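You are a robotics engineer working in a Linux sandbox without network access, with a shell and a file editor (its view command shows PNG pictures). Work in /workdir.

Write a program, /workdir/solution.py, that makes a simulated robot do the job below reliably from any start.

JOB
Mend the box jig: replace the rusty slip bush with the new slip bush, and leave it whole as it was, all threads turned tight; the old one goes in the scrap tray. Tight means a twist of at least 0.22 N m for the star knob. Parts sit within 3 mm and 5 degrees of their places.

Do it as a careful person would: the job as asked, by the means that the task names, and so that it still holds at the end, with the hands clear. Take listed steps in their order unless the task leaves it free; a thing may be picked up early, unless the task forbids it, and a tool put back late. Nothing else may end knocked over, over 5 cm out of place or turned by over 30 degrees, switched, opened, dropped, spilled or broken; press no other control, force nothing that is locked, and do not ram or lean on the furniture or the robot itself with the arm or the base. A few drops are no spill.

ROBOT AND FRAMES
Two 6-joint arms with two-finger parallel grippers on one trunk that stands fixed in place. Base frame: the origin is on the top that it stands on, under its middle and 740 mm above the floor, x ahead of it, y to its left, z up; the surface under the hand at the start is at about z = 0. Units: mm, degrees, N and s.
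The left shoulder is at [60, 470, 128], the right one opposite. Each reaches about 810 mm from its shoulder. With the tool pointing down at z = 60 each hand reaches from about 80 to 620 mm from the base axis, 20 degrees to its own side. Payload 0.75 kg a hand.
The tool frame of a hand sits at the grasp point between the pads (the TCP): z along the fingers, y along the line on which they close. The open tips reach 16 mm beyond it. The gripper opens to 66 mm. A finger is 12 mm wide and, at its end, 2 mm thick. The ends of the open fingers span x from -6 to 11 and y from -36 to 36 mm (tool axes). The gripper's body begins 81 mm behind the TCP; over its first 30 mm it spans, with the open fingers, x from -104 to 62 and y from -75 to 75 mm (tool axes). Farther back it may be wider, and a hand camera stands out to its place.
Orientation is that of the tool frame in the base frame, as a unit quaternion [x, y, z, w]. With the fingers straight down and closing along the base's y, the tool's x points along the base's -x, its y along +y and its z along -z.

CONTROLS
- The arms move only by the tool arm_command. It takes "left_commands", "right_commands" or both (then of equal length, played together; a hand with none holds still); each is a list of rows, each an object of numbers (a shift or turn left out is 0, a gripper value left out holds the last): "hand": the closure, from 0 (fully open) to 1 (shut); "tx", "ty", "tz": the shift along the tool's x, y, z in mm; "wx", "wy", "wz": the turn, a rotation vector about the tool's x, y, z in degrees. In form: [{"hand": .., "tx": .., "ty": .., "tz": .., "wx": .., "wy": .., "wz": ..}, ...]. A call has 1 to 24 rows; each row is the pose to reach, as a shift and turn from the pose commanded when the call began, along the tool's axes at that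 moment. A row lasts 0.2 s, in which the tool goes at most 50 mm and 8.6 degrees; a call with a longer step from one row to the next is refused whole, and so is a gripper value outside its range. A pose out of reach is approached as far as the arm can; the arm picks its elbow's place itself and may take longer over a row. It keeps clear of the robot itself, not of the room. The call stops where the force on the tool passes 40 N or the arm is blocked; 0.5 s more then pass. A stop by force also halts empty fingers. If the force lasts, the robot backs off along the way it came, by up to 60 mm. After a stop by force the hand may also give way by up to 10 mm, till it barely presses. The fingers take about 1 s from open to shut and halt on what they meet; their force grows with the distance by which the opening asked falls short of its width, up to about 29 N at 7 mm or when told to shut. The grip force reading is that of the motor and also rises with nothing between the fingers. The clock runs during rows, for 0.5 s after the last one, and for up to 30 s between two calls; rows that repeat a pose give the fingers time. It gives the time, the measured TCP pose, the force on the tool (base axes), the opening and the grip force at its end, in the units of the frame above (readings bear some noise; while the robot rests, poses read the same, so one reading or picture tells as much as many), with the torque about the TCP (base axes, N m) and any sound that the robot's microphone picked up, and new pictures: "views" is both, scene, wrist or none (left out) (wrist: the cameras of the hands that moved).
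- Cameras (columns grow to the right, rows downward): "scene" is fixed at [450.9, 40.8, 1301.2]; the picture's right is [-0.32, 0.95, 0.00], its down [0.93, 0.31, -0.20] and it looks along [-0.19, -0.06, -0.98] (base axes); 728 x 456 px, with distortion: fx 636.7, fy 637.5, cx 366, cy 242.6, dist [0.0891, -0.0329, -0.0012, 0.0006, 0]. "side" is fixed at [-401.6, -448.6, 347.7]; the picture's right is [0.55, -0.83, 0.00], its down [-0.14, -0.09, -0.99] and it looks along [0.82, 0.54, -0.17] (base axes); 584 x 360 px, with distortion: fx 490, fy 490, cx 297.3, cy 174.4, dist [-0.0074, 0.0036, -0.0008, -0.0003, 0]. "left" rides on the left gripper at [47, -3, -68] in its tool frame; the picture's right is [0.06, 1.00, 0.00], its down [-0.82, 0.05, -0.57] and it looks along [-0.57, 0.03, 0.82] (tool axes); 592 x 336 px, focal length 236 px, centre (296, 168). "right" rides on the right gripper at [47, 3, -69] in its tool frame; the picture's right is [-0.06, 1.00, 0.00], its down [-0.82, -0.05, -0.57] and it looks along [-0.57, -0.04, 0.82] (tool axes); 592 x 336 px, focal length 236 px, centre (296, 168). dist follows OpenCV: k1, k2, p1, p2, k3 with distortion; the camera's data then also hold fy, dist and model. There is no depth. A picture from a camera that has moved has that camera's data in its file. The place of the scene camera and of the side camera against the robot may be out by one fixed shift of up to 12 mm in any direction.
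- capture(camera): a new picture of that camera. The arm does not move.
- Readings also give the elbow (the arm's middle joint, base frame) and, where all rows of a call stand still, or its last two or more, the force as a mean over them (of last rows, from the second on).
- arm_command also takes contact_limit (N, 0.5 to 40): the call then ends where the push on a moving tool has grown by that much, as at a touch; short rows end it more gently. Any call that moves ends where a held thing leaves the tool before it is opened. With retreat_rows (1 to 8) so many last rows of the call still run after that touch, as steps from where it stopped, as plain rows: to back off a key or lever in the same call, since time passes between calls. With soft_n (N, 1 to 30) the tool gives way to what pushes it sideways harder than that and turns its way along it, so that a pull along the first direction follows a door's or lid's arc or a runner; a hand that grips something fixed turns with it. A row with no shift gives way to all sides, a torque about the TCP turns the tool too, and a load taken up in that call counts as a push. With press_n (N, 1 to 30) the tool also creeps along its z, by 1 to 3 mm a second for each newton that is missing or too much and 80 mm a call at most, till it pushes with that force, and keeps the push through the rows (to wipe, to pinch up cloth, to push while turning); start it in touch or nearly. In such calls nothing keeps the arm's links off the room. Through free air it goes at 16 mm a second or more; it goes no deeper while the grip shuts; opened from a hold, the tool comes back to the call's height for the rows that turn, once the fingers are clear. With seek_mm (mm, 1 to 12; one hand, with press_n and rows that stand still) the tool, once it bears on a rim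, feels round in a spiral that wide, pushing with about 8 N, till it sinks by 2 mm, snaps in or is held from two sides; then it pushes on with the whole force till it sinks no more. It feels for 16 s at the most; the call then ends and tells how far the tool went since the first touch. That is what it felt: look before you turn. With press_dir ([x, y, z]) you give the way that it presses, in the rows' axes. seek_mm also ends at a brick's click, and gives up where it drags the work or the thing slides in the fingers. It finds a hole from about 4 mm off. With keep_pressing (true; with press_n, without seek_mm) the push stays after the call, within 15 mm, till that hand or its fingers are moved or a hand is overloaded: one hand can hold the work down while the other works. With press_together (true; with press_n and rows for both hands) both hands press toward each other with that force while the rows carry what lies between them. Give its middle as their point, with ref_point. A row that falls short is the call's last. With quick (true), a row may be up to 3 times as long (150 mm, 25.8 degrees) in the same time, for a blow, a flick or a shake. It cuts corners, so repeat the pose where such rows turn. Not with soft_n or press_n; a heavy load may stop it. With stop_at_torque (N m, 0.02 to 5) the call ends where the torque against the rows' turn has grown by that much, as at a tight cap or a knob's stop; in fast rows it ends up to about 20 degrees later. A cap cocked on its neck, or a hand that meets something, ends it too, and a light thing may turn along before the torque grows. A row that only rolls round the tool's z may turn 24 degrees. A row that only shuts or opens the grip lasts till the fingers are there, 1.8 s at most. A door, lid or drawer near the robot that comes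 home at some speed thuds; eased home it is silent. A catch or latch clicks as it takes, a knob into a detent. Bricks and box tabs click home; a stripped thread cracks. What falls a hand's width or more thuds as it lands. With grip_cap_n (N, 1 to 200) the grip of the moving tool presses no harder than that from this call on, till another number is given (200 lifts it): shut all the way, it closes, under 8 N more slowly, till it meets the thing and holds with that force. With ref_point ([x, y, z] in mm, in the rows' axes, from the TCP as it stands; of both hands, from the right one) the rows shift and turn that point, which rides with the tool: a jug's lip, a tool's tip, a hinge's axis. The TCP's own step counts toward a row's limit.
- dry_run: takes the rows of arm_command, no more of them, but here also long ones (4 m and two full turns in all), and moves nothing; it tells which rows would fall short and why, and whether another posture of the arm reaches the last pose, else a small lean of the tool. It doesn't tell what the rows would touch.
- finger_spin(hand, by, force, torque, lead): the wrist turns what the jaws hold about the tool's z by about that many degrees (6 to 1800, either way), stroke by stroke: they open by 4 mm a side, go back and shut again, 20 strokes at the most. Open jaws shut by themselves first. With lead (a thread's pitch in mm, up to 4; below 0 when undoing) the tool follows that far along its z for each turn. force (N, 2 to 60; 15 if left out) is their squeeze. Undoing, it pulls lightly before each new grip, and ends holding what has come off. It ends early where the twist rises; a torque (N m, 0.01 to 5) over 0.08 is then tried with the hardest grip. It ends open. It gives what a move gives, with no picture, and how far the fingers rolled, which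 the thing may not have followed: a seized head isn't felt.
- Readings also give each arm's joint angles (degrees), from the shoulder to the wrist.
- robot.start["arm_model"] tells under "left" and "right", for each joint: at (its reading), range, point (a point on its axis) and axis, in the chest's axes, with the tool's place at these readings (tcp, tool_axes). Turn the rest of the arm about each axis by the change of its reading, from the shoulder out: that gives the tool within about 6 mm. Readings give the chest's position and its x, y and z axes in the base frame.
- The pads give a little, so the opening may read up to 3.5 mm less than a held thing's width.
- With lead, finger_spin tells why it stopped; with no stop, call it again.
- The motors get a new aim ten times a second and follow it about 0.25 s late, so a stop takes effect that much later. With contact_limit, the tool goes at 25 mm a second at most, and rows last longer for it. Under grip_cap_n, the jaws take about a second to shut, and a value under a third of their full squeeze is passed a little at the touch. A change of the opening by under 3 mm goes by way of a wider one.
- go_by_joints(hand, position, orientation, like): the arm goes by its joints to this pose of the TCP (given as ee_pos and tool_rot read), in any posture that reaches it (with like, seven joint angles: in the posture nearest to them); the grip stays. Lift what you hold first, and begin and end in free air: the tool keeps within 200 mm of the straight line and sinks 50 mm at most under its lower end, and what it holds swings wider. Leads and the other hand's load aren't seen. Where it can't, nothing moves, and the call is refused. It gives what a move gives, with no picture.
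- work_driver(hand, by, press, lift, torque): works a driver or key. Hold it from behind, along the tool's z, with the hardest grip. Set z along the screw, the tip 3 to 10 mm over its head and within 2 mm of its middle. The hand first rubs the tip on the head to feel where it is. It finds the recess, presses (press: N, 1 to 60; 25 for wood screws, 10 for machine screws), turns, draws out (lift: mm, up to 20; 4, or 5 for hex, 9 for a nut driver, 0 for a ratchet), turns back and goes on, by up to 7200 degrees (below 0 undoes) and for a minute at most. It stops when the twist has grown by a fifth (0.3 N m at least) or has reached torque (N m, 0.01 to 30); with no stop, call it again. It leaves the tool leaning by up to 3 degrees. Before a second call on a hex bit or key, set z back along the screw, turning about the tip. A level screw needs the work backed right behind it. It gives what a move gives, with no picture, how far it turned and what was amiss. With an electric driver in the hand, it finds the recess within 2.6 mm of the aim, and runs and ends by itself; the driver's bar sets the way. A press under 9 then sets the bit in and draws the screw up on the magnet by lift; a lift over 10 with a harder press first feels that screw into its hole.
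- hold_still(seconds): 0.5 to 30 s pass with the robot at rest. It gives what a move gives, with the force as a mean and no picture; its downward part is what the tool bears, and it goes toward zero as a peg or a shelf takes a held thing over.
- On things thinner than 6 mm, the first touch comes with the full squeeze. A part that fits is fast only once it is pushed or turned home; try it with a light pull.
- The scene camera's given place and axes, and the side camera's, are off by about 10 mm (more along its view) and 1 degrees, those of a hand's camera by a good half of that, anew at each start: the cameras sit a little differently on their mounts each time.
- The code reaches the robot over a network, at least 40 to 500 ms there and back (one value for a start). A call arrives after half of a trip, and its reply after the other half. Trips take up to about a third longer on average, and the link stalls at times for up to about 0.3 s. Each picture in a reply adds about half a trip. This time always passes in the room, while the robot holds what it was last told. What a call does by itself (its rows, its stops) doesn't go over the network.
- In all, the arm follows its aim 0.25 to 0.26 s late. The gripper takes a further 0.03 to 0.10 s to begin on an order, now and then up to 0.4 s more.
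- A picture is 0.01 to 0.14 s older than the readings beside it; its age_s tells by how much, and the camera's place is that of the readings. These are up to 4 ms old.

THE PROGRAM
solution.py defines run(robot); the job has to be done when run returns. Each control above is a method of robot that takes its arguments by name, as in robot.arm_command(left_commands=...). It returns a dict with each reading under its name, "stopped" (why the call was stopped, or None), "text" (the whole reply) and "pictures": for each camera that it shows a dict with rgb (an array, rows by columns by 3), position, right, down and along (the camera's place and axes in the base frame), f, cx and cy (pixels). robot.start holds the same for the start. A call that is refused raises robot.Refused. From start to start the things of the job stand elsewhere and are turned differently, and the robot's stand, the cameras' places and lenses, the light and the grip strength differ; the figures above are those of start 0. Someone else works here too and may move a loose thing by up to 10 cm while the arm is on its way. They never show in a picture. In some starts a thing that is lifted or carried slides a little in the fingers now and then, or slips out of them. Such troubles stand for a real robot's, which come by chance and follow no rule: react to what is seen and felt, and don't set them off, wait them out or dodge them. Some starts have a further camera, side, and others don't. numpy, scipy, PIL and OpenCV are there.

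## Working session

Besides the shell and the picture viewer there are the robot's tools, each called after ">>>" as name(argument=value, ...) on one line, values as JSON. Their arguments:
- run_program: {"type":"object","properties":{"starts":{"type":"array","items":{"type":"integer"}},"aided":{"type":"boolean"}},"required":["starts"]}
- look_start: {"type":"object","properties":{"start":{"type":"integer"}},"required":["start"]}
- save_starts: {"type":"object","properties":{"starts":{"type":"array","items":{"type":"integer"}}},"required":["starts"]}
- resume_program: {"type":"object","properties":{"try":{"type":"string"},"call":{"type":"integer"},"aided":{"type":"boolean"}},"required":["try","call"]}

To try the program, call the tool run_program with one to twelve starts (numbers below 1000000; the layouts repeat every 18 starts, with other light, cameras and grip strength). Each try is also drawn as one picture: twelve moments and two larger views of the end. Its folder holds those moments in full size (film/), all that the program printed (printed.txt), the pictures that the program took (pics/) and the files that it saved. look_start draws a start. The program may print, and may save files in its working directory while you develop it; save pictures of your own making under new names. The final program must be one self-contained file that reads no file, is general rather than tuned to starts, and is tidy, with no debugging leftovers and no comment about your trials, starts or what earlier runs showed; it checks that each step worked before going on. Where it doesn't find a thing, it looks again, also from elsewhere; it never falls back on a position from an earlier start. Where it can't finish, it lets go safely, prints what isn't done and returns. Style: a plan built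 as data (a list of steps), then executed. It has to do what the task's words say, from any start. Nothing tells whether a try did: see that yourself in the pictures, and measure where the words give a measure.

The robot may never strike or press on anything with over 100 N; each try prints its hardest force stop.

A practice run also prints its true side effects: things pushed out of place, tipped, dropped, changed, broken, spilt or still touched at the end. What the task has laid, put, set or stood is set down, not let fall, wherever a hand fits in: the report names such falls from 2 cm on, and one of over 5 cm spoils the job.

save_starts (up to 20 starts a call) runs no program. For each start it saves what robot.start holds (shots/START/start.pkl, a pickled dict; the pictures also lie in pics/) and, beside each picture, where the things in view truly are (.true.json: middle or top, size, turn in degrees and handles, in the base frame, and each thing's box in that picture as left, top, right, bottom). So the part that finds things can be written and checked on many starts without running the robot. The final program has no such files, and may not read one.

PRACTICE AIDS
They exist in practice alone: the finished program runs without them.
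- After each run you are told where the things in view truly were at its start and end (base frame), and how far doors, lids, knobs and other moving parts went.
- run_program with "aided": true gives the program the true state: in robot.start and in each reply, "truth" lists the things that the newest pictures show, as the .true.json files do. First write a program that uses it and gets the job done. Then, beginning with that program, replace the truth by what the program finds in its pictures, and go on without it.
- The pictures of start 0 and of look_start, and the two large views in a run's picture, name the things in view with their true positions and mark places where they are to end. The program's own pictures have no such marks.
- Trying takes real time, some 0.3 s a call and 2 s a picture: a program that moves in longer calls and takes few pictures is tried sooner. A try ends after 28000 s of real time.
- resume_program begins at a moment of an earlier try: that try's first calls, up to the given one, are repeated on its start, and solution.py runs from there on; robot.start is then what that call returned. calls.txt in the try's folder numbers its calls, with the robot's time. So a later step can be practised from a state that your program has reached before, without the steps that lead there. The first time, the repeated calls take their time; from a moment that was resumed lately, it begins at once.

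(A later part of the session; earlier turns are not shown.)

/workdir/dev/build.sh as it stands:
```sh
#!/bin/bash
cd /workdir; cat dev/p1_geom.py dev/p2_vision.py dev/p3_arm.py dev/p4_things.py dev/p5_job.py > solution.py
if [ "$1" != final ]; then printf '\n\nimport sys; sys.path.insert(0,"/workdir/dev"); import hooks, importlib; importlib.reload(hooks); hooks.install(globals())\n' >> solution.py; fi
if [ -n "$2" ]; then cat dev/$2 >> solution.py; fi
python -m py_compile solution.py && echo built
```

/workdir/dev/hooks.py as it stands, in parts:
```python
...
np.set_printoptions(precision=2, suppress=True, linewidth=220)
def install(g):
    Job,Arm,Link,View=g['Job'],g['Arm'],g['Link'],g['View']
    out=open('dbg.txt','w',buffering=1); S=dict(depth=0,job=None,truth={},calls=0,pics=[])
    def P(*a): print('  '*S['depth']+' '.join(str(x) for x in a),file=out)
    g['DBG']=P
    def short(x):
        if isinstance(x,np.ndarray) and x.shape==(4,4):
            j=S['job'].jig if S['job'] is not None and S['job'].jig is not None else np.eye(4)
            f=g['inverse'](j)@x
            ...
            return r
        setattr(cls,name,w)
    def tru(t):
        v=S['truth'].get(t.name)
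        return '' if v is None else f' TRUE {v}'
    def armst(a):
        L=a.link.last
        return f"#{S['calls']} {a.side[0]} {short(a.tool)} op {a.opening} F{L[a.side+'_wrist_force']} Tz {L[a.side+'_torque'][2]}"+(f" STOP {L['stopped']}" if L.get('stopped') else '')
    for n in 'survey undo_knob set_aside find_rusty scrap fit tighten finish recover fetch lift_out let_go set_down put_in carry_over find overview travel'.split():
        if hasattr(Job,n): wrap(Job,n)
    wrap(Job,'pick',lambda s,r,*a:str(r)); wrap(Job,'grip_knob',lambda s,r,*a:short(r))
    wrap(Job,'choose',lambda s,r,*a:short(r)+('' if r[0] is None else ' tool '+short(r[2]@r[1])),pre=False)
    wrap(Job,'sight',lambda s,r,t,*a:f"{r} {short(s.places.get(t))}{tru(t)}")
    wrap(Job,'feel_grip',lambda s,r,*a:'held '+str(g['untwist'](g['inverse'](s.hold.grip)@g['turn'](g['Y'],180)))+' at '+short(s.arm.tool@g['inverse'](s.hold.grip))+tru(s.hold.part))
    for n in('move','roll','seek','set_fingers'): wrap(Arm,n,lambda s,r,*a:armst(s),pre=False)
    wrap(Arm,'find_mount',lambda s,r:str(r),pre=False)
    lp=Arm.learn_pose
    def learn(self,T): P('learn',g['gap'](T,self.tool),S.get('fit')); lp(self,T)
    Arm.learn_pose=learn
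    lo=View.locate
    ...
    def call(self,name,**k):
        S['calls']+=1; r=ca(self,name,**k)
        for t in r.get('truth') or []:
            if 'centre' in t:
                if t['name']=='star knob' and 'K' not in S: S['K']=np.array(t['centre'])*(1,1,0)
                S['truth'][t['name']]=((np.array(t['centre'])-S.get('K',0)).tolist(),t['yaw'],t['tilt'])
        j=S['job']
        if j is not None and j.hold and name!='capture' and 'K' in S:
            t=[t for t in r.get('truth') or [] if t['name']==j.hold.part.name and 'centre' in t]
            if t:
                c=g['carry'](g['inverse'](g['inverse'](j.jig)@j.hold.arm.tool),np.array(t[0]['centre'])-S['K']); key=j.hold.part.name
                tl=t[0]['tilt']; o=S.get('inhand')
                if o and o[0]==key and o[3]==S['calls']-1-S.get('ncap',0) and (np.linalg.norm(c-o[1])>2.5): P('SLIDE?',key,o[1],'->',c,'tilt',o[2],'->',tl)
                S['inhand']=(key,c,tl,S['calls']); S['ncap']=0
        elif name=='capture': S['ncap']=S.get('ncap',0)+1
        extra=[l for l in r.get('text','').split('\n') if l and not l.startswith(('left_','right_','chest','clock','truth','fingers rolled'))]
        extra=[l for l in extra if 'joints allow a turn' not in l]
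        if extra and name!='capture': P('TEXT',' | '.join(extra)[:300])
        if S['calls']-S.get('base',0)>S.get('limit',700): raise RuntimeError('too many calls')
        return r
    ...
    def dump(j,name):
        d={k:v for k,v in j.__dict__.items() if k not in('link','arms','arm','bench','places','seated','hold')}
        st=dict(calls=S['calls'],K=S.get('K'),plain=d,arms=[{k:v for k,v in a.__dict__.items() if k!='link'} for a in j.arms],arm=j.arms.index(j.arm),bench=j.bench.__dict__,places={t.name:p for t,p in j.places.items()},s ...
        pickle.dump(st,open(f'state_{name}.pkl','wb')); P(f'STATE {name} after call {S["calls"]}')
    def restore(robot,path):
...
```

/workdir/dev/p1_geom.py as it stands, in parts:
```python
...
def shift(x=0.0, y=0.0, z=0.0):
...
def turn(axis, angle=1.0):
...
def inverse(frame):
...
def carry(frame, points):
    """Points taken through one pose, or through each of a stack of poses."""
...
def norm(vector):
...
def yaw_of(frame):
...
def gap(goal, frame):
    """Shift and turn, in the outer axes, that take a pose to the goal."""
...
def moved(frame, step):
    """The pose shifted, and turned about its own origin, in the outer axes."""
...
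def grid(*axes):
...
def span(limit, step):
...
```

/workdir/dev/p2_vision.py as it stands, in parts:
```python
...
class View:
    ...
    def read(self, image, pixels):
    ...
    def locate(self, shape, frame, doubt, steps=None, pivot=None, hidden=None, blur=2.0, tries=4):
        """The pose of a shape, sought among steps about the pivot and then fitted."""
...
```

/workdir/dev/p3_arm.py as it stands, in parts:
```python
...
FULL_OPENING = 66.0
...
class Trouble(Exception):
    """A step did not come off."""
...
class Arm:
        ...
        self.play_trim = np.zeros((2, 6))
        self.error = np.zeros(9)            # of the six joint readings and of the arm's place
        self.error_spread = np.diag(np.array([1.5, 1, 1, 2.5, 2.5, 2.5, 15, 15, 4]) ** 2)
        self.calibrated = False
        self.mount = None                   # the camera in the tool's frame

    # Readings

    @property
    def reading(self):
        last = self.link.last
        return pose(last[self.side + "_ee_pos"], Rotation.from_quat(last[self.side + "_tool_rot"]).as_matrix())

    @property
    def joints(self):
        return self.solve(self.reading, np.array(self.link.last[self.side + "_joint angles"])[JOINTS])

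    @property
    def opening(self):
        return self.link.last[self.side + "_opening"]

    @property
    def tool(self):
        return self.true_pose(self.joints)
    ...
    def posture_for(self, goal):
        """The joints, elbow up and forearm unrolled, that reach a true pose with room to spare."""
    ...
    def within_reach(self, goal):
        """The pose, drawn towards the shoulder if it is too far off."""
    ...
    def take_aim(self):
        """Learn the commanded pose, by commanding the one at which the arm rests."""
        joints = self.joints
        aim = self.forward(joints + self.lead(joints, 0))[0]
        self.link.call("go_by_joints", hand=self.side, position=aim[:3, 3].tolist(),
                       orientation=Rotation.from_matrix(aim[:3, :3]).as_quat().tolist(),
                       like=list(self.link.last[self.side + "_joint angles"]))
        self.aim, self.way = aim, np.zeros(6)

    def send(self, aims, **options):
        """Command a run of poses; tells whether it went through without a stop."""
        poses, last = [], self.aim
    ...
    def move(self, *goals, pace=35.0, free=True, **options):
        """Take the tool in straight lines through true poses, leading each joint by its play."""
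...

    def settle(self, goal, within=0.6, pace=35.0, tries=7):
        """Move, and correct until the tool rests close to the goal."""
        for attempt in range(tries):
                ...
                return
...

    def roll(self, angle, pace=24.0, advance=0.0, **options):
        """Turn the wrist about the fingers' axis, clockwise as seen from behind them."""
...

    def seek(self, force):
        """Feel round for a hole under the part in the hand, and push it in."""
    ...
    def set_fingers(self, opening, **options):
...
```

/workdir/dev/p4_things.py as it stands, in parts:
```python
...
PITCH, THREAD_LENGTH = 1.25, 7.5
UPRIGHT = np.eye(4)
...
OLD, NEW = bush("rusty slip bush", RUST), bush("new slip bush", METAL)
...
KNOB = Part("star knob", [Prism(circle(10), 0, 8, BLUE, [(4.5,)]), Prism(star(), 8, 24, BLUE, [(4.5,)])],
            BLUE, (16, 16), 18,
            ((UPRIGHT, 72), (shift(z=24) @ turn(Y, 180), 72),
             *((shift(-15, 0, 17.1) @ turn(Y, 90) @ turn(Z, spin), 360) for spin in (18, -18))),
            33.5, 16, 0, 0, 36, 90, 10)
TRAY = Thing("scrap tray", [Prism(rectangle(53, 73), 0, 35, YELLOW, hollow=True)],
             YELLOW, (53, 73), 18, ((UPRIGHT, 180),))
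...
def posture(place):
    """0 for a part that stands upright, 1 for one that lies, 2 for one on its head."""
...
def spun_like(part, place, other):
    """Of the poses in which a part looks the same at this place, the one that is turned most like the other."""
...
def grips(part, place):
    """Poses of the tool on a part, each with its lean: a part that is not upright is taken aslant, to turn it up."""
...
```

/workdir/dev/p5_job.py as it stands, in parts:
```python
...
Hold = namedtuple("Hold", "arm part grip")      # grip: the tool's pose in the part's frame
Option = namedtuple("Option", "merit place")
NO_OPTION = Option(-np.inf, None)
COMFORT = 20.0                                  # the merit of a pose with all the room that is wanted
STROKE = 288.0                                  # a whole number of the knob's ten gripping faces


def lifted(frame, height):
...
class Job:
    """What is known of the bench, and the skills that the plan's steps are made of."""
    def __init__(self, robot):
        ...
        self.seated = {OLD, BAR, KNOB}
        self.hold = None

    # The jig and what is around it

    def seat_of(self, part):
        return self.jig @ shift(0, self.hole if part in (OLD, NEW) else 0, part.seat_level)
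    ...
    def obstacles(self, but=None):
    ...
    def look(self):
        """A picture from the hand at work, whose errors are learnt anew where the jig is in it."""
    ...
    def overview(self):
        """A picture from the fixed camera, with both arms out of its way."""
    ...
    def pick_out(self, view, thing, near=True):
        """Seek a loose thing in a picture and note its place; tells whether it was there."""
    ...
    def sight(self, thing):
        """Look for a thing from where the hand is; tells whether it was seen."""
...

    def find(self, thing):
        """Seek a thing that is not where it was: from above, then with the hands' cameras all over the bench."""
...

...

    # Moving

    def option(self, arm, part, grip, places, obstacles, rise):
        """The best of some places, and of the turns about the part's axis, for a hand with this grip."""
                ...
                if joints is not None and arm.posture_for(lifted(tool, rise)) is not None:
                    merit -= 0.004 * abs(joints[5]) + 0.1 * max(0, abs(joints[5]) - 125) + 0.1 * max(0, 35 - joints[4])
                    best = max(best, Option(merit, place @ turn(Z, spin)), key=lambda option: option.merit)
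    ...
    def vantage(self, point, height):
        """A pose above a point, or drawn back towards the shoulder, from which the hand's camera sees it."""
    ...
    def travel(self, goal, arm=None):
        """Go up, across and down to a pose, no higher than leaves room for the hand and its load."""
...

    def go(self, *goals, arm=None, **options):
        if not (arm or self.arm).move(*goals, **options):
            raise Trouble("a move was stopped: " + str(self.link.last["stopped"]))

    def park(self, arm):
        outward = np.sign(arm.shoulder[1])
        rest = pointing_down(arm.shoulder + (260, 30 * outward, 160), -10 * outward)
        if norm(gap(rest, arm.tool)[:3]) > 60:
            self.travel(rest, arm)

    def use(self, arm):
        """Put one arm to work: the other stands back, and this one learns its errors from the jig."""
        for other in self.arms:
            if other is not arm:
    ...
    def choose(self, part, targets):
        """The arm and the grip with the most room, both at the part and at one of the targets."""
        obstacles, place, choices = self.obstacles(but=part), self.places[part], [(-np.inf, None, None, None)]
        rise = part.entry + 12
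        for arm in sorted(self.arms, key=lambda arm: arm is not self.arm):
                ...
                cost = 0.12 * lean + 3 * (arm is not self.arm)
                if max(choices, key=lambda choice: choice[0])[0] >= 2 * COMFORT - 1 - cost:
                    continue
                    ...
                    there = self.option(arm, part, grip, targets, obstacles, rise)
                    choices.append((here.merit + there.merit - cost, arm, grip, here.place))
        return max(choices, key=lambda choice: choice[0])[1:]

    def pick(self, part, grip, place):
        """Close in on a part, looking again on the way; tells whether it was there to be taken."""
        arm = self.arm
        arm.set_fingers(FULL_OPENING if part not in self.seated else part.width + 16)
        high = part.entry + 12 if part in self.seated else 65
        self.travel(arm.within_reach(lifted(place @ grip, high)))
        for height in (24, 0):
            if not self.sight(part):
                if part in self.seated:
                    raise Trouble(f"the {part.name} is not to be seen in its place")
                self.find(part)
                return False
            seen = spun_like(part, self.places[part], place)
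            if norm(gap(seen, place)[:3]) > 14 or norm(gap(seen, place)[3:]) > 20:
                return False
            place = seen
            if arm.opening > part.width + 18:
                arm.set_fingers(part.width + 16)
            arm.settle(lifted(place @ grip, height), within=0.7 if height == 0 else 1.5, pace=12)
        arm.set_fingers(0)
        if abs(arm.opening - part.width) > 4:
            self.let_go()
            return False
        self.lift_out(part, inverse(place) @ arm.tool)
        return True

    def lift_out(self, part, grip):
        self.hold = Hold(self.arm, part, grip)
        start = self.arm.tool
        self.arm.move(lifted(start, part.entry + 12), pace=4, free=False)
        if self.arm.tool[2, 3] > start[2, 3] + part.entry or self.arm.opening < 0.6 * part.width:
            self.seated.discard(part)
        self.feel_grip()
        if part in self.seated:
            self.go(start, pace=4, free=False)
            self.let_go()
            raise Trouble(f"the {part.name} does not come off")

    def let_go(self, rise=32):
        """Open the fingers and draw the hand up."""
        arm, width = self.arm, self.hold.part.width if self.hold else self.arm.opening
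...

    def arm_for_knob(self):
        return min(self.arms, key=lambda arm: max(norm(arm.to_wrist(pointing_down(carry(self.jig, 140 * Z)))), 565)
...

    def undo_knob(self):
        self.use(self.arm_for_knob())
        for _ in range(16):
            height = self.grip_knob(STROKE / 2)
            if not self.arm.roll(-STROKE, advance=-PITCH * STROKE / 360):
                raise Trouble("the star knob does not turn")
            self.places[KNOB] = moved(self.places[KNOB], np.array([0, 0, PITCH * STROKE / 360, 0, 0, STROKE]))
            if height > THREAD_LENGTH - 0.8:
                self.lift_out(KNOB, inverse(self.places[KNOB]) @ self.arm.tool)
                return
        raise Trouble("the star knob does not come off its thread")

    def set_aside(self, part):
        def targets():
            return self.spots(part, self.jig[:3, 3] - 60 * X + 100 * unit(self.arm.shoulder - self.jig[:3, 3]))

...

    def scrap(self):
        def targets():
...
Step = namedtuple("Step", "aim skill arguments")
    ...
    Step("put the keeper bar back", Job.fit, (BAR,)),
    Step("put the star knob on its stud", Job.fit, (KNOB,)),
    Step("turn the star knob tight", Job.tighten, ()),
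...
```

```bash
cd /workdir; awk '/====/,0' runs/012_start10/dbg.txt | sed 's/^ *//' | grep -v "^pic \|^learn\|^feel_grip\|pace=8\|pace=4" | sed 's/^move v\[[^]]*\]//' | cut -c1-260
```

```text
==== offset 0.7 0 7
SLIDE? new slip bush [ 6.29  0.81 17.72] -> [ 2.75  0.62 18.45] tilt 1 -> 1
fit feel_grip (0.8, 85)
=> held [ 3.35  0.15 35.26 -0.32 -0.76 -0.25] at [  1.3 -31.7  72.3  60.2   0.3] TRUE ([1.0, -31.0, 89.0], -101.0, 1)
 pace=3 => #245 r v[  2.1 -27.8 100.4  59.9   0.8] op 22.8 F[0.6, -0.1, 0.9] Tz -0.02
 pace=1.50 free=False => #246 r v[  2.5 -28.9  92.6  59.8   0.9] op 22.8 F[-0.7, -0.4, 2.7] Tz -0.01
height 13.437520784091078 ([1.0, -31.0, 74.0], -101.0, 1)
==== offset 0 1 7
fit feel_grip (0.79, 85)
=> held [ 3.4   0.13 35.24 -0.2  -0.64 -0.26] at [  0.7 -31.   74.7  59.9   0.2] TRUE ([1.0, -30.0, 92.0], -101.0, 1)
 pace=3 => #250 r v[  0.3 -27.1  99.2  59.6   1. ] op 22.8 F[0.6, 1.0, 1.9] Tz 0.0
 pace=1.50 free=False => #251 r v[  1.6 -25.8  98.   59.8   0.2] op 22.8 F[0.3, 1.2, 15.2] Tz -0.02
height 18.737424234584267 ([0.0, -28.0, 80.0], -101.0, 1)
TEXT the right tool went since the first touch: [0.4, -4.7, -18.3] | stopped in row 3 (right hand): it sank and bears again, or is held from two sides; the commanded pose is now the measured one
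seek 7  => #252 r v[  1.8 -31.   79.7  60.1   0.5] op 22.8 F[-0.3, -0.4, -0.7] Tz 0.02 STOP stopped in row 3 (right hand): it sank and bears again, or is held from two sides; the commanded pose is now the measured one
height after seek 0.4693120890936342 ([0.0, -32.0, 62.0], -102.0, 1) 438.4
==== offset -1.2 0 7
fit feel_grip (0.8, 83)
=> held [ 2.72  0.1  34.83 -0.2  -1.78 -0.27] at [ -0.6 -30.1  75.6  60.    1.5] TRUE ([-1.0, -30.0, 93.0], -103.0, 1)
 pace=3 => #257 r v[  0.5 -28.  101.6  59.7   1.6] op 22.8 F[-2.3, -3.9, -1.2] Tz 0.01
 pace=1.50 free=False => #258 r v[  1.5 -29.   92.6  59.6   1.7] op 22.8 F[0.7, 1.9, 2.3] Tz 0.0
height 13.836666381818738 ([0.0, -32.0, 75.0], -103.0, 1)
==== offset 0 -1.6 7
fit feel_grip (0.78, 80)
=> held [ 2.69  0.06 34.91 -0.12 -1.8  -0.28] at [  0.6 -34.5  73.9  59.7   0.1] TRUE ([1.0, -34.0, 91.0], -103.0, 1)
 pace=3 => #262 r v[  2.2 -30.8  99.6  59.6   2.2] op 22.8 F[-0.3, -0.3, 0.5] Tz 0.01
 pace=1.50 free=False => #263 r v[  1.5 -30.3  92.4  59.8   1.7] op 22.8 F[3.1, 1.4, 2.0] Tz 0.01
height 13.638377304924013 ([0.0, -32.0, 75.0], -103.0, 1)
==== offset 2 0 7
fit feel_grip (0.8, 83)
=> held [ 2.71  0.04 34.9  -0.05 -1.82 -0.28] at [  2.6 -31.3  74.1  60.1   0.1] TRUE ([3.0, -31.0, 91.0], -103.0, 1)
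 pace=3 => #267 r v[  3.9 -28.9  99.4  59.8   1.9] op 22.8 F[0.8, 1.7, 1.1] Tz 0.01
 pace=1.50 free=False => #268 r v[  4.4 -28.2  97.5  59.9   1.5] op 22.8 F[-0.1, -0.5, 14.1] Tz -0.03
height 18.634730193614573 ([3.0, -31.0, 80.0], -103.0, 0)
TEXT the right tool went since the first touch: [-2.5, -1.2, -17.8] | stopped in row 3 (right hand): it sank and bears again, or is held from two sides; the commanded pose is now the measured one
seek 7  => #269 r v[  1.5 -29.6  79.9  59.9   2.2] op 22.8 F[-1.7, -2.2, -2.2] Tz 0.01 STOP stopped in row 3 (right hand): it sank and bears again, or is held from two sides; the commanded pose is now the measured one
height after seek 1.1636338267563673 ([0.0, -32.0, 62.0], -103.0, 1) 466.3
==== offset -1.5 1.5 7
fit feel_grip (0.78, 81)
=> held [ 2.9  -0.06 34.66  0.24 -1.67 -0.29] at [ -1.1 -31.1  74.   60.1   0.1] TRUE ([-1.0, -30.0, 91.0], -103.0, 1)
 pace=3 => #274 r v[  0.3 -27.  101.5  59.8   1.6] op 22.8 F[1.2, 1.0, 1.1] Tz 0.04
 pace=1.50 free=False => #275 r v[  1.  -25.9  97.5  59.8   1.4] op 22.8 F[1.3, 0.4, 15.7] Tz -0.01
height 18.961206283563214 ([-1.0, -28.0, 80.0], -103.0, 0)
TEXT the right tool went since the first touch: [0.3, -3.9, -19.1] | stopped in row 3 (right hand): it sank and bears again, or is held from two sides; the commanded pose is now the measured one
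seek 7  => #276 r v[  1.1 -30.3  78.5  59.1   0.6] op 22.4 F[-0.7, -2.1, -1.7] Tz 0.0 STOP stopped in row 3 (right hand): it sank and bears again, or is held from two sides; the commanded pose is now the measured one
height after seek -0.16968829026068022 ([0.0, -32.0, 62.0], -107.0, 0) 489.7
==== offset 0 3 7
fit feel_grip (0.78, 75)
=> held [ 3.16 -0.16 33.59  0.48 -1.2  -0.3 ] at [  0.8 -29.1  75.1  59.9   0.6] TRUE ([1.0, -28.0, 92.0], -107.0, 1)
 pace=3 => #281 r v[  1.2 -24.9  98.5  59.8   1.3] op 22.4 F[2.8, 5.5, -0.5] Tz -0.02
 pace=1.50 free=False => #282 r v[  1.  -24.5  96.5  59.7   1.4] op 22.4 F[-0.6, 0.3, 13.9] Tz -0.05
height 18.960480841047413 ([-1.0, -27.0, 80.0], -107.0, 1)
TEXT the right tool went since the first touch: [0.4, -4.5, -18.2] | stopped in row 3 (right hand): it sank and bears again, or is held from two sides; the commanded pose is now the measured one
seek 7  => #283 r v[  1.4 -29.6  78.2  59.4   1.2] op 22.4 F[-0.7, -1.7, 0.1] Tz 0.0 STOP stopped in row 3 (right hand): it sank and bears again, or is held from two sides; the commanded pose is now the measured one
height after seek 0.6995763318254404 ([0.0, -32.0, 62.0], -108.0, 1) 508.5
==== offset -3 0 7
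fit feel_grip (0.78, 75)
=> held [ 3.02 -0.25 33.46  0.58 -1.51 -0.3 ] at [ -3.8 -30.7  74.1  60.1   0.6] TRUE ([-4.0, -30.0, 91.0], -108.0, 1)
 pace=3 => #288 r v[ -1.2 -27.7 100.2  59.9   1.5] op 22.4 F[1.3, 1.7, 1.1] Tz 0.0
 pace=1.50 free=False => #289 r v[ -1.  -27.8  96.   59.9   1.4] op 22.4 F[-0.6, -0.8, 14.6] Tz 0.01
height 18.618475617164506 ([-3.0, -30.0, 80.0], -108.0, 1)
TEXT the right tool went since the first touch: [3.8, -2.2, -18.3] | stopped in row 3 (right hand): it sank and bears again, or is held from two sides; the commanded pose is now the measured one
seek 7  => #290 r v[  2.8 -30.6  77.9  59.9   1.2] op 22.4 F[-1.4, -0.2, 0.8] Tz -0.01 STOP stopped in row 3 (right hand): it sank and bears again, or is held from two sides; the commanded pose is now the measured one
height after seek 0.47221812668758645 ([0.0, -32.0, 62.0], -108.0, 1) 528.7
==== offset 1.5 -1.5 4
fit feel_grip (0.82, 81)
=> held [ 3.68 -0.2  33.    0.51 -0.25 -0.33] at [  0.5 -34.   74.4  60.2   1.3] TRUE ([1.0, -33.0, 92.0], -108.0, 2)
 pace=3 => #295 r v[  3.1 -30.3  98.3  59.5   0.5] op 22.4 F[4.1, 5.9, -0.2] Tz -0.03
 pace=1.50 free=False => #296 r v[  4.2 -29.5  95.6  59.5   0.6] op 22.4 F[0.6, 0.5, 15.6] Tz 0.01
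height 18.570846041616306 ([2.0, -32.0, 80.0], -109.0, 0)
TEXT the right tool went since the first touch: [-1.9, -0.2, -14.0] | stopped in row 3 (right hand): it sank and bears again, or is held from two sides; the commanded pose is now the measured one
seek 4  => #297 r v[  2.2 -30.   81.7  59.5   1.4] op 22.4 F[-1.1, -1.7, -2.1] Tz 0.02 STOP stopped in row 3 (right hand): it sank and bears again, or is held from two sides; the commanded pose is now the measured one
height after seek 4.741370134923486 ([0.0, -32.0, 66.0], -109.0, 2) 540.9
==== offset 2 2 12
fit feel_grip (0.82, 81)
=> held [ 3.68 -0.18 33.08  0.47 -0.14 -0.36] at [  1.5 -30.2  73.8  60.    0.4] TRUE ([2.0, -30.0, 91.0], -108.0, 1)
 pace=3 => #302 r v[  3.7 -26.4  99.1  59.6   0.6] op 22.4 F[1.1, 1.7, 0.9] Tz -0.01
 pace=1.50 free=False => #303 r v[  3.6 -26.2  95.7  59.5   0.6] op 22.4 F[-1.2, -1.3, 13.1] Tz -0.01
height 18.643534132108634 ([2.0, -29.0, 80.0], -108.0, 0)
TEXT the right tool went since the first touch: [-2.0, -3.0, -18.0] | stopped in row 3 (right hand): it sank and bears again, or is held from two sides; the commanded pose is now the measured one
seek 12  => #304 r v[  1.4 -29.7  78.   59.3   0.5] op 22.4 F[-1.1, -1.9, -0.2] Tz -0.01 STOP stopped in row 3 (right hand): it sank and bears again, or is held from two sides; the commanded pose is now the measured one
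height after seek 0.8674003067082339 ([0.0, -32.0, 62.0], -109.0, 0) 557.0
```

```bash
cd /workdir; python - <<'E'
p='dev/p3_arm.py'; s=open(p).read()
a=s.index("    def settle("); b=s.index("    def roll(")
s=s[:a]+'''    def settle(self, goal, within, pace=12.0):
        """Move, and correct until the tool rests close to the goal; tells whether the way was free."""
        for _ in range(4):
            if not self.move(goal, pace=pace) or self.bears_above(goal):
                return False
            miss = gap(goal, self.tool)
            if norm(miss[:2]) < within and abs(miss[2]) < 2.5 * within and norm(miss[3:]) < 1:
                break
        return True

    def bears_above(self, goal):
        return self.tool[2, 3] > goal[2, 3] + 2.5 and self.link.last[self.side + "_wrist_force"][2] > 7

'''+s[b:]
s=s.replace('''    @property
    def tool(self):
''','''    @property
    def torque(self):
        """The twist against a clockwise roll, the wrist's friction included."""
        return -self.reading[:3, 2] @ self.link.last[self.side + "_torque"]

    @property
    def tool(self):
''')
s=s.replace('''        self.link.call("go_by_joints", hand=self.side, position=aim[:3, 3].tolist(),
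                       orientation=Rotation.from_matrix(aim[:3, :3]).as_quat().tolist(),
                       like=list(self.link.last[self.side + "_joint angles"]))
''','''        try:
            self.link.call("go_by_joints", hand=self.side, position=aim[:3, 3].tolist(),
                           orientation=Rotation.from_matrix(aim[:3, :3]).as_quat().tolist(),
                           like=list(self.link.last[self.side + "_joint angles"]))
        except Trouble:
            aim = self.reading
''')
open(p,'w').write(s)

p='dev/p5_job.py'; s=open(p).read()
def sub(start,end,new):
    global s
    a=s.index(start); b=s.index(end,a+1); s=s[:a]+new+s[b:]
s=s.replace('''STROKE = 288.0                                  # a whole number of the knob's ten gripping faces
''','''STROKE = 288.0                                  # a whole number of the knob's ten gripping faces
SNUG, TIGHT = 0.1, 0.32                         # twists on the knob in N m, beyond its free running
''')
s=s.replace('''        self.hold = None

    # The jig''','''        self.hold = None
        self.lost_at = None             # where a thing was last missed
        self.free_running = []          # the torques read while the knob ran freely

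    # The jig''')
sub("    def find(self","    # Moving",'''    def miss(self, thing, point):
        self.places.pop(thing, None)
        self.seated.discard(thing)
        self.lost_at = point * (1, 1, 0)

    def find(self, thing):
        """Seek a thing that has gone: where it was missed, from above, then all over the bench."""
        around = self.jig[:3, 3] if self.lost_at is None else self.lost_at
        points = sorted(grid((100, 220, 340), np.arange(-540, 400, 180), [0]), key=lambda p: norm(p - around))
        for point in [around, None] + points:
            if point is None:
                if self.pick_out(self.overview(), thing):
                    return
                continue
            self.use(self.arm if point is around else min(self.arms, key=lambda arm: norm(arm.shoulder - point)))
            stance = self.vantage(point, 200)
            if stance is not None:
                self.arm.set_fingers(FULL_OPENING)
                self.travel(stance)
                if self.sight(thing):
                    return
        raise Trouble(f"the {thing.name} is nowhere to be seen")

    def check_load(self):
        if self.hold and self.arm.opening < 0.6 * self.hold.part.width:
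            part, self.hold = self.hold.part, None
            self.miss(part, self.arm.tool[:3, 3])
            raise Trouble(f"the {part.name} has slipped out of the fingers")

    def see_grip(self):
        """See how the part sits in the hand."""
        self.check_load()
        arm, part, grip = self.hold
        view, pivot = self.look(), inverse(arm.mount) @ shift(part.pad_offset, 0, 8)
        view.hidden = cv2.erode(view.hidden, np.ones((17, 17), np.uint8))
        doubt = (2.5, 0.4, 2.5, 0.7, 4, 8 if part is KNOB else 0.7)
        fit = view.locate(part.shape, inverse(grip @ arm.mount), doubt, None, pivot)
        if fit.support < 0.68:
            steps = grid(span(14, 2), [0], span(10, 2), [0], span(28, 4), [0])
            other = view.locate(part.shape, inverse(grip @ arm.mount), doubt, steps, pivot)
            fit = other if other.support > fit.support + 0.1 else fit
        if fit.support > 0.45:
            self.hold = Hold(arm, part, inverse(arm.mount @ fit.pose))

''')
s=s.replace("feel_grip","see_grip")
s=s.replace("def option(self, arm, part, grip, places, obstacles, rise):","def option(self, arm, part, grip, places, obstacles, rise, roll=0.0):")
s=s.replace("merit -= 0.004 * abs(joints[5]) + 0.1 * max(0, abs(joints[5]) - 125) + 0.1 * max(0, 35 - joints[4])",
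"merit -= 0.004 * abs(joints[5] - roll) + 0.1 * max(0, abs(joints[5] - roll) - 125, 35 - joints[4])")
sub("    def go(self","    def park",'''    def go(self, *goals, arm=None, **options):
        went = (arm or self.arm).move(*goals, **options)
        self.check_load()
        if not went:
            raise Trouble("a move was stopped: " + str(self.link.last["stopped"]))

    def settle(self, goal, within, pace=12.0):
        went = self.arm.settle(goal, within, pace)
        self.check_load()
        if not went:
            raise Trouble(f"the {self.arm.side} hand has met something on its way")

''')
sub("    def pick(self","    def arm_for_knob",'''    def pick(self, part, grip, place):
        """Close in on a part, looking again on the way; tells whether it was there to be taken."""
        arm, loose = self.arm, part not in self.seated
        arm.set_fingers(FULL_OPENING if loose else part.width + 16)
        self.travel(arm.within_reach(lifted(place @ grip, 65 if loose else part.entry + 12)))
        for height, within in ((24, 2.0), (0, 1.0)) if loose else ((0, 1.0),):
            if not self.sight(part):
                self.miss(part, place[:3, 3])
                return False
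            seen = spun_like(part, self.places[part], place)
            if norm(gap(seen, place)[:3]) > 14 or norm(gap(seen, place)[3:]) > 20:
                return False
            place = seen
            if arm.opening > part.width + 18:
                arm.set_fingers(part.width + 16)
            self.settle(lifted(place @ grip, height), within)
        arm.set_fingers(0)
        if abs(arm.opening - part.width) > 4:
            self.let_go()
            return False
        self.lift_out(part, inverse(place) @ arm.tool)
        return True

    def lift_out(self, part, grip):
        arm, start = self.arm, self.arm.tool
        self.hold = Hold(arm, part, grip)
        arm.move(lifted(start, part.entry + 14), pace=4, free=False, contact_limit=30)
        self.check_load()
        if part in self.seated and arm.tool[2, 3] < start[2, 3] + part.entry:
            self.go(start, pace=4, free=False)
            self.let_go()
            raise Trouble(f"the {part.name} does not come off")
        self.seated.discard(part)
        self.see_grip()

    def let_go(self, rise=32):
        """Open the fingers and draw the hand up."""
        arm, width = self.arm, self.hold.part.width if self.hold else self.arm.opening
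        self.hold = None
        arm.set_fingers(max(width, arm.opening) + 14)
        self.go(arm.within_reach(lifted(arm.tool, rise)), pace=10)

    def way_stations(self, part, targets):
        """Places on the bench that bring a part nearer to being put at the targets: by a turn, or for a new grip."""
        place = self.places[part]
        spots = self.spots(part, (place if posture(place) else targets[0])[:3, 3])
        if posture(place) < 2:
            return spots
        lying = next(rest for rest, _ in part.rests if posture(rest) == 1)
        return [spot @ turn(Z, yaw) @ lying for spot in spots[:4] for yaw in range(0, 360, 45)]

    def fetch(self, part, targets):
        """Get a part, the right way up, into a hand that can take it to one of the targets."""
        for _ in range(8):
            if part not in self.places:
                self.find(part)
            stations = []
            choice = None if posture(self.places[part]) else self.choose(part, targets())
            if choice is None:
                stations = self.way_stations(part, targets())
                choice = self.choose(part, stations)
            if choice is None:
                raise Trouble(f"no hand can get at the {part.name}")
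            self.use(choice.arm)
            if self.pick(part, choice.grip, choice.place):
                if not stations:
                    return
                self.set_down(stations)
        raise Trouble(f"the {part.name} could not be taken up")

    def carry_over(self, targets, height, roll=0.0):
        """Bring the part in the hand over the best of the targets, and tell which that is."""
        arm, part, grip = self.hold
        place = self.option(arm, part, grip, targets, self.obstacles(), part.entry + 12, roll).place
        if place is None:
            raise Trouble(f"the {part.name} sits too badly in the hand to be placed")
        self.travel(arm.within_reach(lifted(place @ grip, height)))
        self.see_grip()
        return place

    def set_down(self, targets):
        place, part = self.carry_over(targets, 35), self.hold.part
        self.go(lifted(place @ self.hold.grip, 8), pace=10)
        for depth in range(3, 20, 4):
            self.go(lifted(place @ self.hold.grip, -depth), pace=2.5, free=False)
            if self.arm.bears_above(lifted(place @ self.hold.grip, -depth - 1)):
                break
        self.places[part] = place
        self.let_go(45)
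        if not self.sight(part):
            self.miss(part, place[:3, 3])
            self.find(part)

    def put_in(self, part, floor=0.0, roll=0.0):
        """Lower the part in the hand into its hole or over its stud, down to some height above its seat."""
        seat = self.carry_over([self.seat_of(part)], part.entry + 16, roll)
        for _ in range(3):
            self.settle(lifted(seat @ self.hold.grip, part.entry + 6), 1.0, pace=4)
            if self.feed(seat, floor):
                self.places[part] = lifted(seat, floor)
                return
            self.go(lifted(self.arm.tool, part.entry + 16 - self.height_over(seat)), pace=4, free=False)
            self.see_grip()
        raise Trouble(f"the {part.name} does not go into its place")

    def feed(self, seat, floor):
        """Lower the part step by step, feeling round where it bears on a rim; tells whether it got down."""
        arm, part, grip = self.hold
        line, seeks = seat @ grip, 0
        for _ in range(8):
            aim = max(min(self.height_over(seat) - 6, part.entry - 4), floor - 3)
            self.go(lifted(line, aim), pace=2, free=False)
            if aim < floor and self.height_over(seat) < floor + min(2.5, (part.entry - floor) / 2):
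                return True
            if arm.bears_above(lifted(line, aim)):
                seeks += 1
                if seeks > 2:
                    break
                arm.seek(7)
                line = lifted(arm.tool, -self.height_over(seat))
        return False

    def height_over(self, seat):
        return (self.arm.tool @ inverse(self.hold.grip))[2, 3] - seat[2, 3]

    # The knob on its stud

    def grip_knob(self, roll):
        """Shut the fingers on two faces of the knob, with the wrist at about this roll; tells how high the knob is."""
        grip, _ = next(grips(KNOB, UPRIGHT))

        def stance():
            frames = [shift(*self.places[KNOB][:3, 3]) @ turn(Z, yaw_of(self.places[KNOB]) + spin) @ grip
                      for spin in range(0, 360, 36)]
            rolls = [self.arm.posture_for(frame) for frame in frames]
            return frames[np.argmin([np.inf if joints is None else abs(joints[5] - roll) for joints in rolls])]

        self.arm.set_fingers(KNOB.width + 16)
        if norm(gap(stance(), self.arm.tool)[:3]) > 12:
            self.travel(self.arm.within_reach(lifted(stance(), 24)))
        else:
            self.go(stance())
        if not self.sight(KNOB):
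            self.let_go()
            raise Trouble("the star knob is not to be seen on its stud")
        miss = gap(stance(), self.arm.tool)
        if norm(miss[:2]) > 1 or abs(miss[2]) > 2.5 or abs(miss[5]) > 2:
            self.settle(stance(), 1.2)
        self.arm.set_fingers(0)
        if abs(self.arm.opening - KNOB.width) > 4:
            raise Trouble("the fingers have missed the star knob")
        return self.places[KNOB][2, 3] - KNOB.seat_level

    def turn_knob(self, angle, **options):
        """Turn the gripped knob, clockwise down its thread; tells whether it went all the way."""
        before = self.arm.joints[5]
        went = self.arm.roll(angle, advance=PITCH * angle / 360, **options)
        turned = self.arm.joints[5] - before
        self.places[KNOB] = moved(self.places[KNOB], np.array([0, 0, -PITCH * turned / 360, 0, 0, -turned]))
        return went

    def knob_comes_off(self):
        """Try the gripped knob with a light pull."""
        start = self.arm.tool
        self.go(lifted(start, 7), pace=2, free=False)
        if self.arm.tool[2, 3] > start[2, 3] + 3:
            return True
        self.go(lifted(start, -1), pace=2, free=False)
        return False

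''')
s=s.replace('''        obstacles, place, choices = self.obstacles(but=part), self.places[part], [(-np.inf, None, None, None)]
''','''        obstacles, place, best = self.obstacles(but=part), self.places[part], Choice(-np.inf, None, None, None)
''')
s=s.replace("if max(choices, key=lambda choice: choice[0])[0] >= 2 * COMFORT - 1 - cost:","if best.merit >= 2 * COMFORT - 1 - cost:")
s=s.replace('''                    choices.append((here.merit + there.merit - cost, arm, grip, here.place))
        return max(choices, key=lambda choice: choice[0])[1:]
''','''                    if here.merit + there.merit - cost > best.merit:
                        best = Choice(here.merit + there.merit - cost, arm, grip, here.place)
        return best if best.arm else None
''')
s=s.replace('''NO_OPTION =''','''Choice = namedtuple("Choice", "merit arm grip place")
NO_OPTION =''',1)
sub("    def undo_knob","    def set_aside",'''    def undo_knob(self):
        self.use(self.arm_for_knob())
        for _ in range(14):
            if KNOB not in self.seated:
                return
            height = self.grip_knob(STROKE / 2)
            if not self.turn_knob(-STROKE):
                raise Trouble("the star knob does not turn")
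            grip = inverse(self.places[KNOB]) @ self.arm.tool
            if height > THREAD_LENGTH - 1.7 and self.knob_comes_off():
                self.seated.discard(KNOB)
                self.lift_out(KNOB, grip)
        raise Trouble("the star knob does not come off its thread")

''')
sub("    def scrap(self","Step = ",'''    def tray_places(self):
        if TRAY not in self.places:
            self.find(TRAY)
        tray = shift(*self.places[TRAY][:2, 3], 4) @ turn(Z, yaw_of(self.places[TRAY]))
        return [tray @ shift(x, y) for x, y in ((0, 0), (0, -30), (0, 30), (-15, -35), (-15, 35))]

    def scrapped(self):
        if OLD not in self.places or TRAY not in self.places:
            return False
        middle = carry(inverse(self.places[TRAY]) @ self.places[OLD], 18 * Z)
        return (np.abs(middle[:2]) < TRAY.half_size).all() and middle[2] < 30

    def scrap(self):
        if OLD not in self.places:
            self.find(OLD)
        if self.scrapped():
            return
        self.fetch(OLD, self.tray_places)
        place = self.carry_over(self.tray_places(), 90)
        if not self.sight(TRAY):
            self.miss(TRAY, place[:3, 3])
            raise Trouble("the scrap tray has gone")
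        self.set_down(self.tray_places())
        self.sight(TRAY)
        if not self.scrapped():
            raise Trouble("the rusty bush is not in the tray")

    def fit(self, part):
        self.fetch(part, lambda: [self.seat_of(part)])
        self.put_in(part)
        self.seated.add(part)
        self.let_go()
        if not self.sight(part) or norm(gap(self.places[part], self.seat_of(part))[:3]) > 3:
            self.miss(part, self.seat_of(part)[:3, 3])
            raise Trouble(f"the {part.name} is not to be seen in its place")

    def start_knob(self):
        self.fetch(KNOB, lambda: [self.seat_of(KNOB)])
        self.put_in(KNOB, THREAD_LENGTH, -STROKE / 2)
        self.turn_knob(STROKE / 2 - self.arm.joints[5], pace=12.5, stop_at_torque=0.15)
        if self.knob_comes_off():
            raise Trouble("the star knob has not caught its thread")
        self.seated.add(KNOB)
        self.hold = None

    def tighten(self):
        arm, twists_read = self.arm, [0.0]
        for _ in range(14):
            height = self.grip_knob(-STROKE / 2)
            while arm.joints[5] < STROKE / 2 - 6:
                if max(twists_read) < SNUG and self.turn_knob(STROKE / 2 - arm.joints[5], pace=12.5, stop_at_torque=0.12):
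                    if height > 2.5:
                        self.free_running.append(arm.torque)
                        break
                else:
                    self.turn_knob(4)
                twists_read.append(arm.torque - np.median(self.free_running or [0.1]))
                if min(twists_read[-2:]) > TIGHT:
                    self.let_go()
                    if not self.sight(KNOB) or self.places[KNOB][2, 3] > KNOB.seat_level + 2.5:
                        raise Trouble("the star knob is not down on the bar")
                    return
        raise Trouble("the star knob does not come tight")

    def finish(self):
        self.overview()

    def recover(self):
        if self.hold:
            self.check_load()
            self.go(self.arm.within_reach(lifted(self.arm.tool, 20)), pace=5, free=False)
            self.set_down(self.spots(self.hold.part, self.arm.tool[:3, 3]))
        elif self.arm.tool[2, 3] < 150:
            self.let_go()


''')
s=s.replace('''    Step("put the star knob on its stud", Job.fit, (KNOB,)),''','''    Step("start the star knob on its thread", Job.start_knob, ()),''')
open(p,'w').write(s)

p='dev/hooks.py'; s=open(p).read()
s=s.replace("feel_grip","see_grip").replace("fit tighten finish","fit start_knob tighten finish")
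s=s.replace("""lambda s,r,*a:short(r)+('' if r[0] is None else ' tool '+short(r[2]@r[1]))""","""lambda s,r,*a:'None' if r is None else f'{r.merit:.1f} {r.arm.side} tool '+short(r.place@r.grip)""")
s=s.replace("""f"STATE {name} after call""","""f"STATE {name} after call""").replace("""P(f'STATE {name} after call {S["calls"]}')""","""P(f'STATE {name} after call {S["calls"]} real {time.time()-T0:.0f} cpu {time.process_time():.0f} clock {j.link.last["clock"]}')""")
s=s.replace("def install(g):","T0=time.time()\ndef install(g):")
s=s.replace("pickle.dump(st,open(f'state_{name}.pkl','wb'))","pickle.dump(st,open(f'state_{name}_{S[\"calls\"]}.pkl','wb'))")
s=s.replace("if o and o[0]==key and o[3]==S['calls']-1-S.get('ncap',0) and (np.linalg.norm(c-o[1])>2.5)","if o and o[0]==key and o[3]==S['calls']-1-S.get('ncap',0) and (np.linalg.norm(c-o[1])>2.5) and np.linalg.norm(j.hold.arm.tool[:3,3]-o[4])<60")
s=s.replace("S['inhand']=(key,c,tl,S['calls'])","S['inhand']=(key,c,tl,S['calls'],j.hold.arm.tool[:3,3])")
s=s.replace("""        extra=[l for l in r.get('text'""","""        for t in r.get('truth') or []:
            if 'centre' in t and t['name'] in ('new slip bush','rusty slip bush','keeper bar','star knob','scrap tray') and 'K' in S:
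                o=S.setdefault('seen',{}).get(t['name']); c=np.array(t['centre'])-S['K']; S['seen'][t['name']]=c
                if o is not None and np.linalg.norm(c-o)>4 and not (j and j.hold and j.hold.part.name==t['name']): P('MOVED',t['name'],o,'->',c,'tilt',t['tilt'],'call',S['calls'])
        extra=[l for l in r.get('text'""")
s=s.replace("S.get('limit',700)","S.get('limit',520)")
open(p,'w').write(s)
E
dev/build.sh; python dev/lay.py 2>/dev/null | head -22
```

```text
built
0 knob [322.0, -120.0] new ([251.0, -80.0, 18.0], -9.0, 0) tray [292.0, 150.0] leaf ([515.0, -175.0, 133.0], -104.0) []
1 knob [222.0, 30.0] new ([148.0, -261.0, 18.0], 105.0, 0) tray [192.0, 300.0] leaf ([450.0, -80.0, 133.0], -98.0) []
2 knob [222.0, -70.0] new ([215.0, -360.0, 18.0], 78.0, 0) tray [192.0, 200.0] leaf ([433.0, -165.0, 133.0], -75.0) []
3 knob [322.0, -120.0] new ([303.0, -440.0, 12.0], 1.0, 90) tray [292.0, 150.0] leaf ([514.0, -20.0, 133.0], -84.0) [('dust cap', [428.0, 535.0, 9.0]), ('cream clamp block', [423.0, 644.0, 8.0]), ('brown clamp block', [423.0, 698.0, 12.0])]
4 knob [322.0, -20.0] new ([212.0, -228.0, 18.0], 19.0, 0) tray [292.0, 250.0] leaf ([535.0, 26.0, 133.0], -75.0) []
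5 knob [272.0, -70.0] new ([285.0, -215.0, 18.0], 98.0, 0) tray [242.0, 200.0] leaf ([526.0, -80.0, 133.0], -91.0) []
6 knob [322.0, 30.0] new ([278.0, -141.0, 18.0], -56.0, 0) tray [292.0, 300.0] leaf ([569.0, 12.0, 133.0], -92.0) []
7 knob [222.0, -70.0] new ([153.0, -177.0, 18.0], -126.0, 0) tray [192.0, 200.0] leaf ([440.0, -29.0, 133.0], -106.0) []
8 knob [222.0, -20.0] new ([151.0, -139.0, 18.0], -33.0, 0) tray [192.0, 250.0] leaf ([424.0, 15.0, 133.0], -92.0) []
9 knob [172.0, -20.0] new ([123.0, -164.0, 18.0], -71.0, 0) tray [142.0, 250.0] leaf ([388.0, -158.0, 133.0], -79.0) []
10 knob [322.0, -20.0] new ([156.0, -207.0, 18.0], 101.0, 0) tray [292.0, 250.0] leaf ([570.0, -104.0, 133.0], -97.0) []
11 knob [322.0, -70.0] new ([169.0, -103.0, 18.0], -125.0, 0) tray [292.0, 200.0] leaf ([533.0, -85.0, 133.0], -83.0) []
12 knob [322.0, -120.0] new ([411.0, -108.0, 18.0], 159.0, 0) tray [292.0, 150.0] leaf ([566.0, -139.0, 133.0], -92.0) []
13 knob [222.0, -20.0] new ([315.0, -90.0, 18.0], 22.0, 0) tray [192.0, 250.0] leaf ([471.0, -26.0, 133.0], -86.0) []
14 knob [322.0, 30.0] new ([405.0, -54.0, 18.0], -126.0, 0) tray [292.0, 300.0] leaf ([583.0, 90.0, 133.0], -89.0) []
15 knob [172.0, -20.0] new ([244.0, -161.0, 18.0], 90.0, 0) tray [142.0, 250.0] leaf ([388.0, -35.0, 133.0], -94.0) []
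16 knob [172.0, -20.0] new ([213.0, -180.0, 18.0], -112.0, 0) tray [142.0, 250.0] leaf ([386.0, 13.0, 133.0], -86.0) []
17 knob [322.0, -120.0] new ([399.0, -104.0, 18.0], -27.0, 0) tray [292.0, 150.0] leaf ([561.0, -231.0, 133.0], -92.0) []
```

>>> run_program(starts=[1,2,4], aided=true)

```text
start 1: the program ran to its end; ended at 560 s after 245 calls; force stops 0; side effects: none; picture: runs/013_start1/film.png
truly, at the start (base frame, mm): slip bush middle [222.0, 102.0, 62.0], turned -90.0 degrees; slip bush middle [222.0, 62.0, 62.0], turned -90.0 degrees; new slip bush middle [148.0, -261.0, 18.0], turned 105.0 degrees; slip bush middle [222.0, -42.0, 62.0], turned -90.0 degrees; keeper bar middle [222.0, 30.0, 85.0], turned -90.0 degrees; star knob middle [222.0, 30.0, 102.0], turned -90.0 degrees; rusty slip bush middle [222.0, -2.0, 62.0], turned -90.0 degrees; scrap tray top [192.0, 300.0, 4.0], turned -90.0 degrees; leaflet middle [450.0, -80.0, 133.0], turned -98.0 degrees; scrap tray middle [192.0, 300.0, 18.0], turned -90.0 degrees
truly, at the end (base frame, mm): slip bush middle [222.0, 102.0, 62.0], turned -90.0 degrees; slip bush middle [222.0, 62.0, 62.0], turned -90.0 degrees; new slip bush middle [222.0, -2.0, 62.0], turned 131.0 degrees; slip bush middle [222.0, -42.0, 62.0], turned -90.0 degrees; keeper bar middle [222.0, 29.0, 85.0], turned -90.0 degrees; star knob middle [222.0, 30.0, 102.0], turned 0.0 degrees; rusty slip bush middle [192.0, 299.0, 22.0], turned -74.0 degrees; scrap tray top [192.0, 299.0, 4.0], turned -90.0 degrees; dust cap middle [328.0, 685.0, 9.0], turned 0.0 degrees; scrap tray middle [192.0, 299.0, 18.0], turned -90.0 degrees; cream clamp block middle [323.0, 794.0, 8.0], turned -90.0 degrees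; cream clamp block middle [157.0, 794.0, 8.0], turned -90.0 degrees; brown clamp block middle [323.0, 848.0, 12.0], turned -90.0 degrees
The jig is mended.

start 2: the program ran to its end; ended at 312 s after 151 calls; force stops 0; side effects: none; picture: runs/013_start2/film.png
truly, at the start (base frame, mm): slip bush middle [222.0, 2.0, 62.0], turned -90.0 degrees; slip bush middle [222.0, -38.0, 62.0], turned -90.0 degrees; new slip bush middle [215.0, -360.0, 18.0], turned 78.0 degrees; slip bush middle [222.0, -142.0, 62.0], turned -90.0 degrees; keeper bar middle [222.0, -70.0, 85.0], turned -90.0 degrees; star knob middle [222.0, -70.0, 102.0], turned -90.0 degrees; rusty slip bush middle [222.0, -102.0, 62.0], turned -90.0 degrees; scrap tray top [192.0, 200.0, 4.0], turned -90.0 degrees; leaflet middle [433.0, -165.0, 133.0], turned -75.0 degrees; scrap tray middle [192.0, 200.0, 18.0], turned -90.0 degrees
truly, at the end (base frame, mm): slip bush middle [222.0, 2.0, 62.0], turned -90.0 degrees; slip bush middle [222.0, -38.0, 62.0], turned -90.0 degrees; new slip bush middle [215.0, -360.0, 18.0], turned 78.0 degrees; slip bush middle [222.0, -142.0, 62.0], turned -90.0 degrees; keeper bar middle [63.0, -202.0, 5.0], turned -70.0 degrees; star knob middle [105.0, -158.0, 12.0], turned 36.0 degrees; rusty slip bush middle [193.0, 198.0, 22.0], turned 134.0 degrees; scrap tray top [192.0, 200.0, 4.0], turned -90.0 degrees; scrap tray middle [192.0, 200.0, 18.0], turned -90.0 degrees; leaflet middle [433.0, -165.0, 133.0], turned -75.0 degrees; dust cap middle [204.0, 585.0, 9.0], turned 0.0 degrees; dust cap middle [266.0, 585.0, 9.0], turned 0.0 degrees
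Trying to fit the new bush: no hand can get at the new slip bush.
Trying to fit the new bush: no hand can get at the new slip bush.
Trying to fit the new bush: no hand can get at the new slip bush.
Trying to fit the new bush: no hand can get at the new slip bush.
Not done: fit the new bush; put the keeper bar back; start the star knob on its thread; turn the star knob tight; take the hands clear.

start 4: the program ran to its end; ended at 517 s after 257 calls; force stops 0; side effects: none; picture: runs/013_start4/film.png
truly, at the start (base frame, mm): slip bush middle [322.0, 52.0, 62.0], turned -90.0 degrees; slip bush middle [322.0, 12.0, 62.0], turned -90.0 degrees; new slip bush middle [212.0, -228.0, 18.0], turned 19.0 degrees; slip bush middle [322.0, -92.0, 62.0], turned -90.0 degrees; keeper bar middle [322.0, -20.0, 85.0], turned -90.0 degrees; star knob middle [322.0, -20.0, 102.0], turned -90.0 degrees; rusty slip bush middle [322.0, -52.0, 62.0], turned -90.0 degrees; scrap tray top [292.0, 250.0, 4.0], turned -90.0 degrees; scrap tray middle [292.0, 250.0, 18.0], turned -90.0 degrees; leaflet middle [535.0, 26.0, 133.0], turned -75.0 degrees
truly, at the end (base frame, mm): slip bush middle [322.0, 52.0, 62.0], turned -90.0 degrees; slip bush middle [322.0, 12.0, 62.0], turned -90.0 degrees; new slip bush middle [322.0, -52.0, 62.0], turned 25.0 degrees; slip bush middle [322.0, -92.0, 62.0], turned -90.0 degrees; keeper bar middle [323.0, -19.0, 85.0], turned -90.0 degrees; star knob middle [322.0, -20.0, 102.0], turned -148.0 degrees; rusty slip bush middle [293.0, 250.0, 22.0], turned 163.0 degrees; scrap tray top [292.0, 250.0, 4.0], turned -90.0 degrees; dust cap middle [242.0, 635.0, 9.0], turned 0.0 degrees; scrap tray middle [292.0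, 250.0, 18.0], turned -90.0 degrees
The jig is mended.
```

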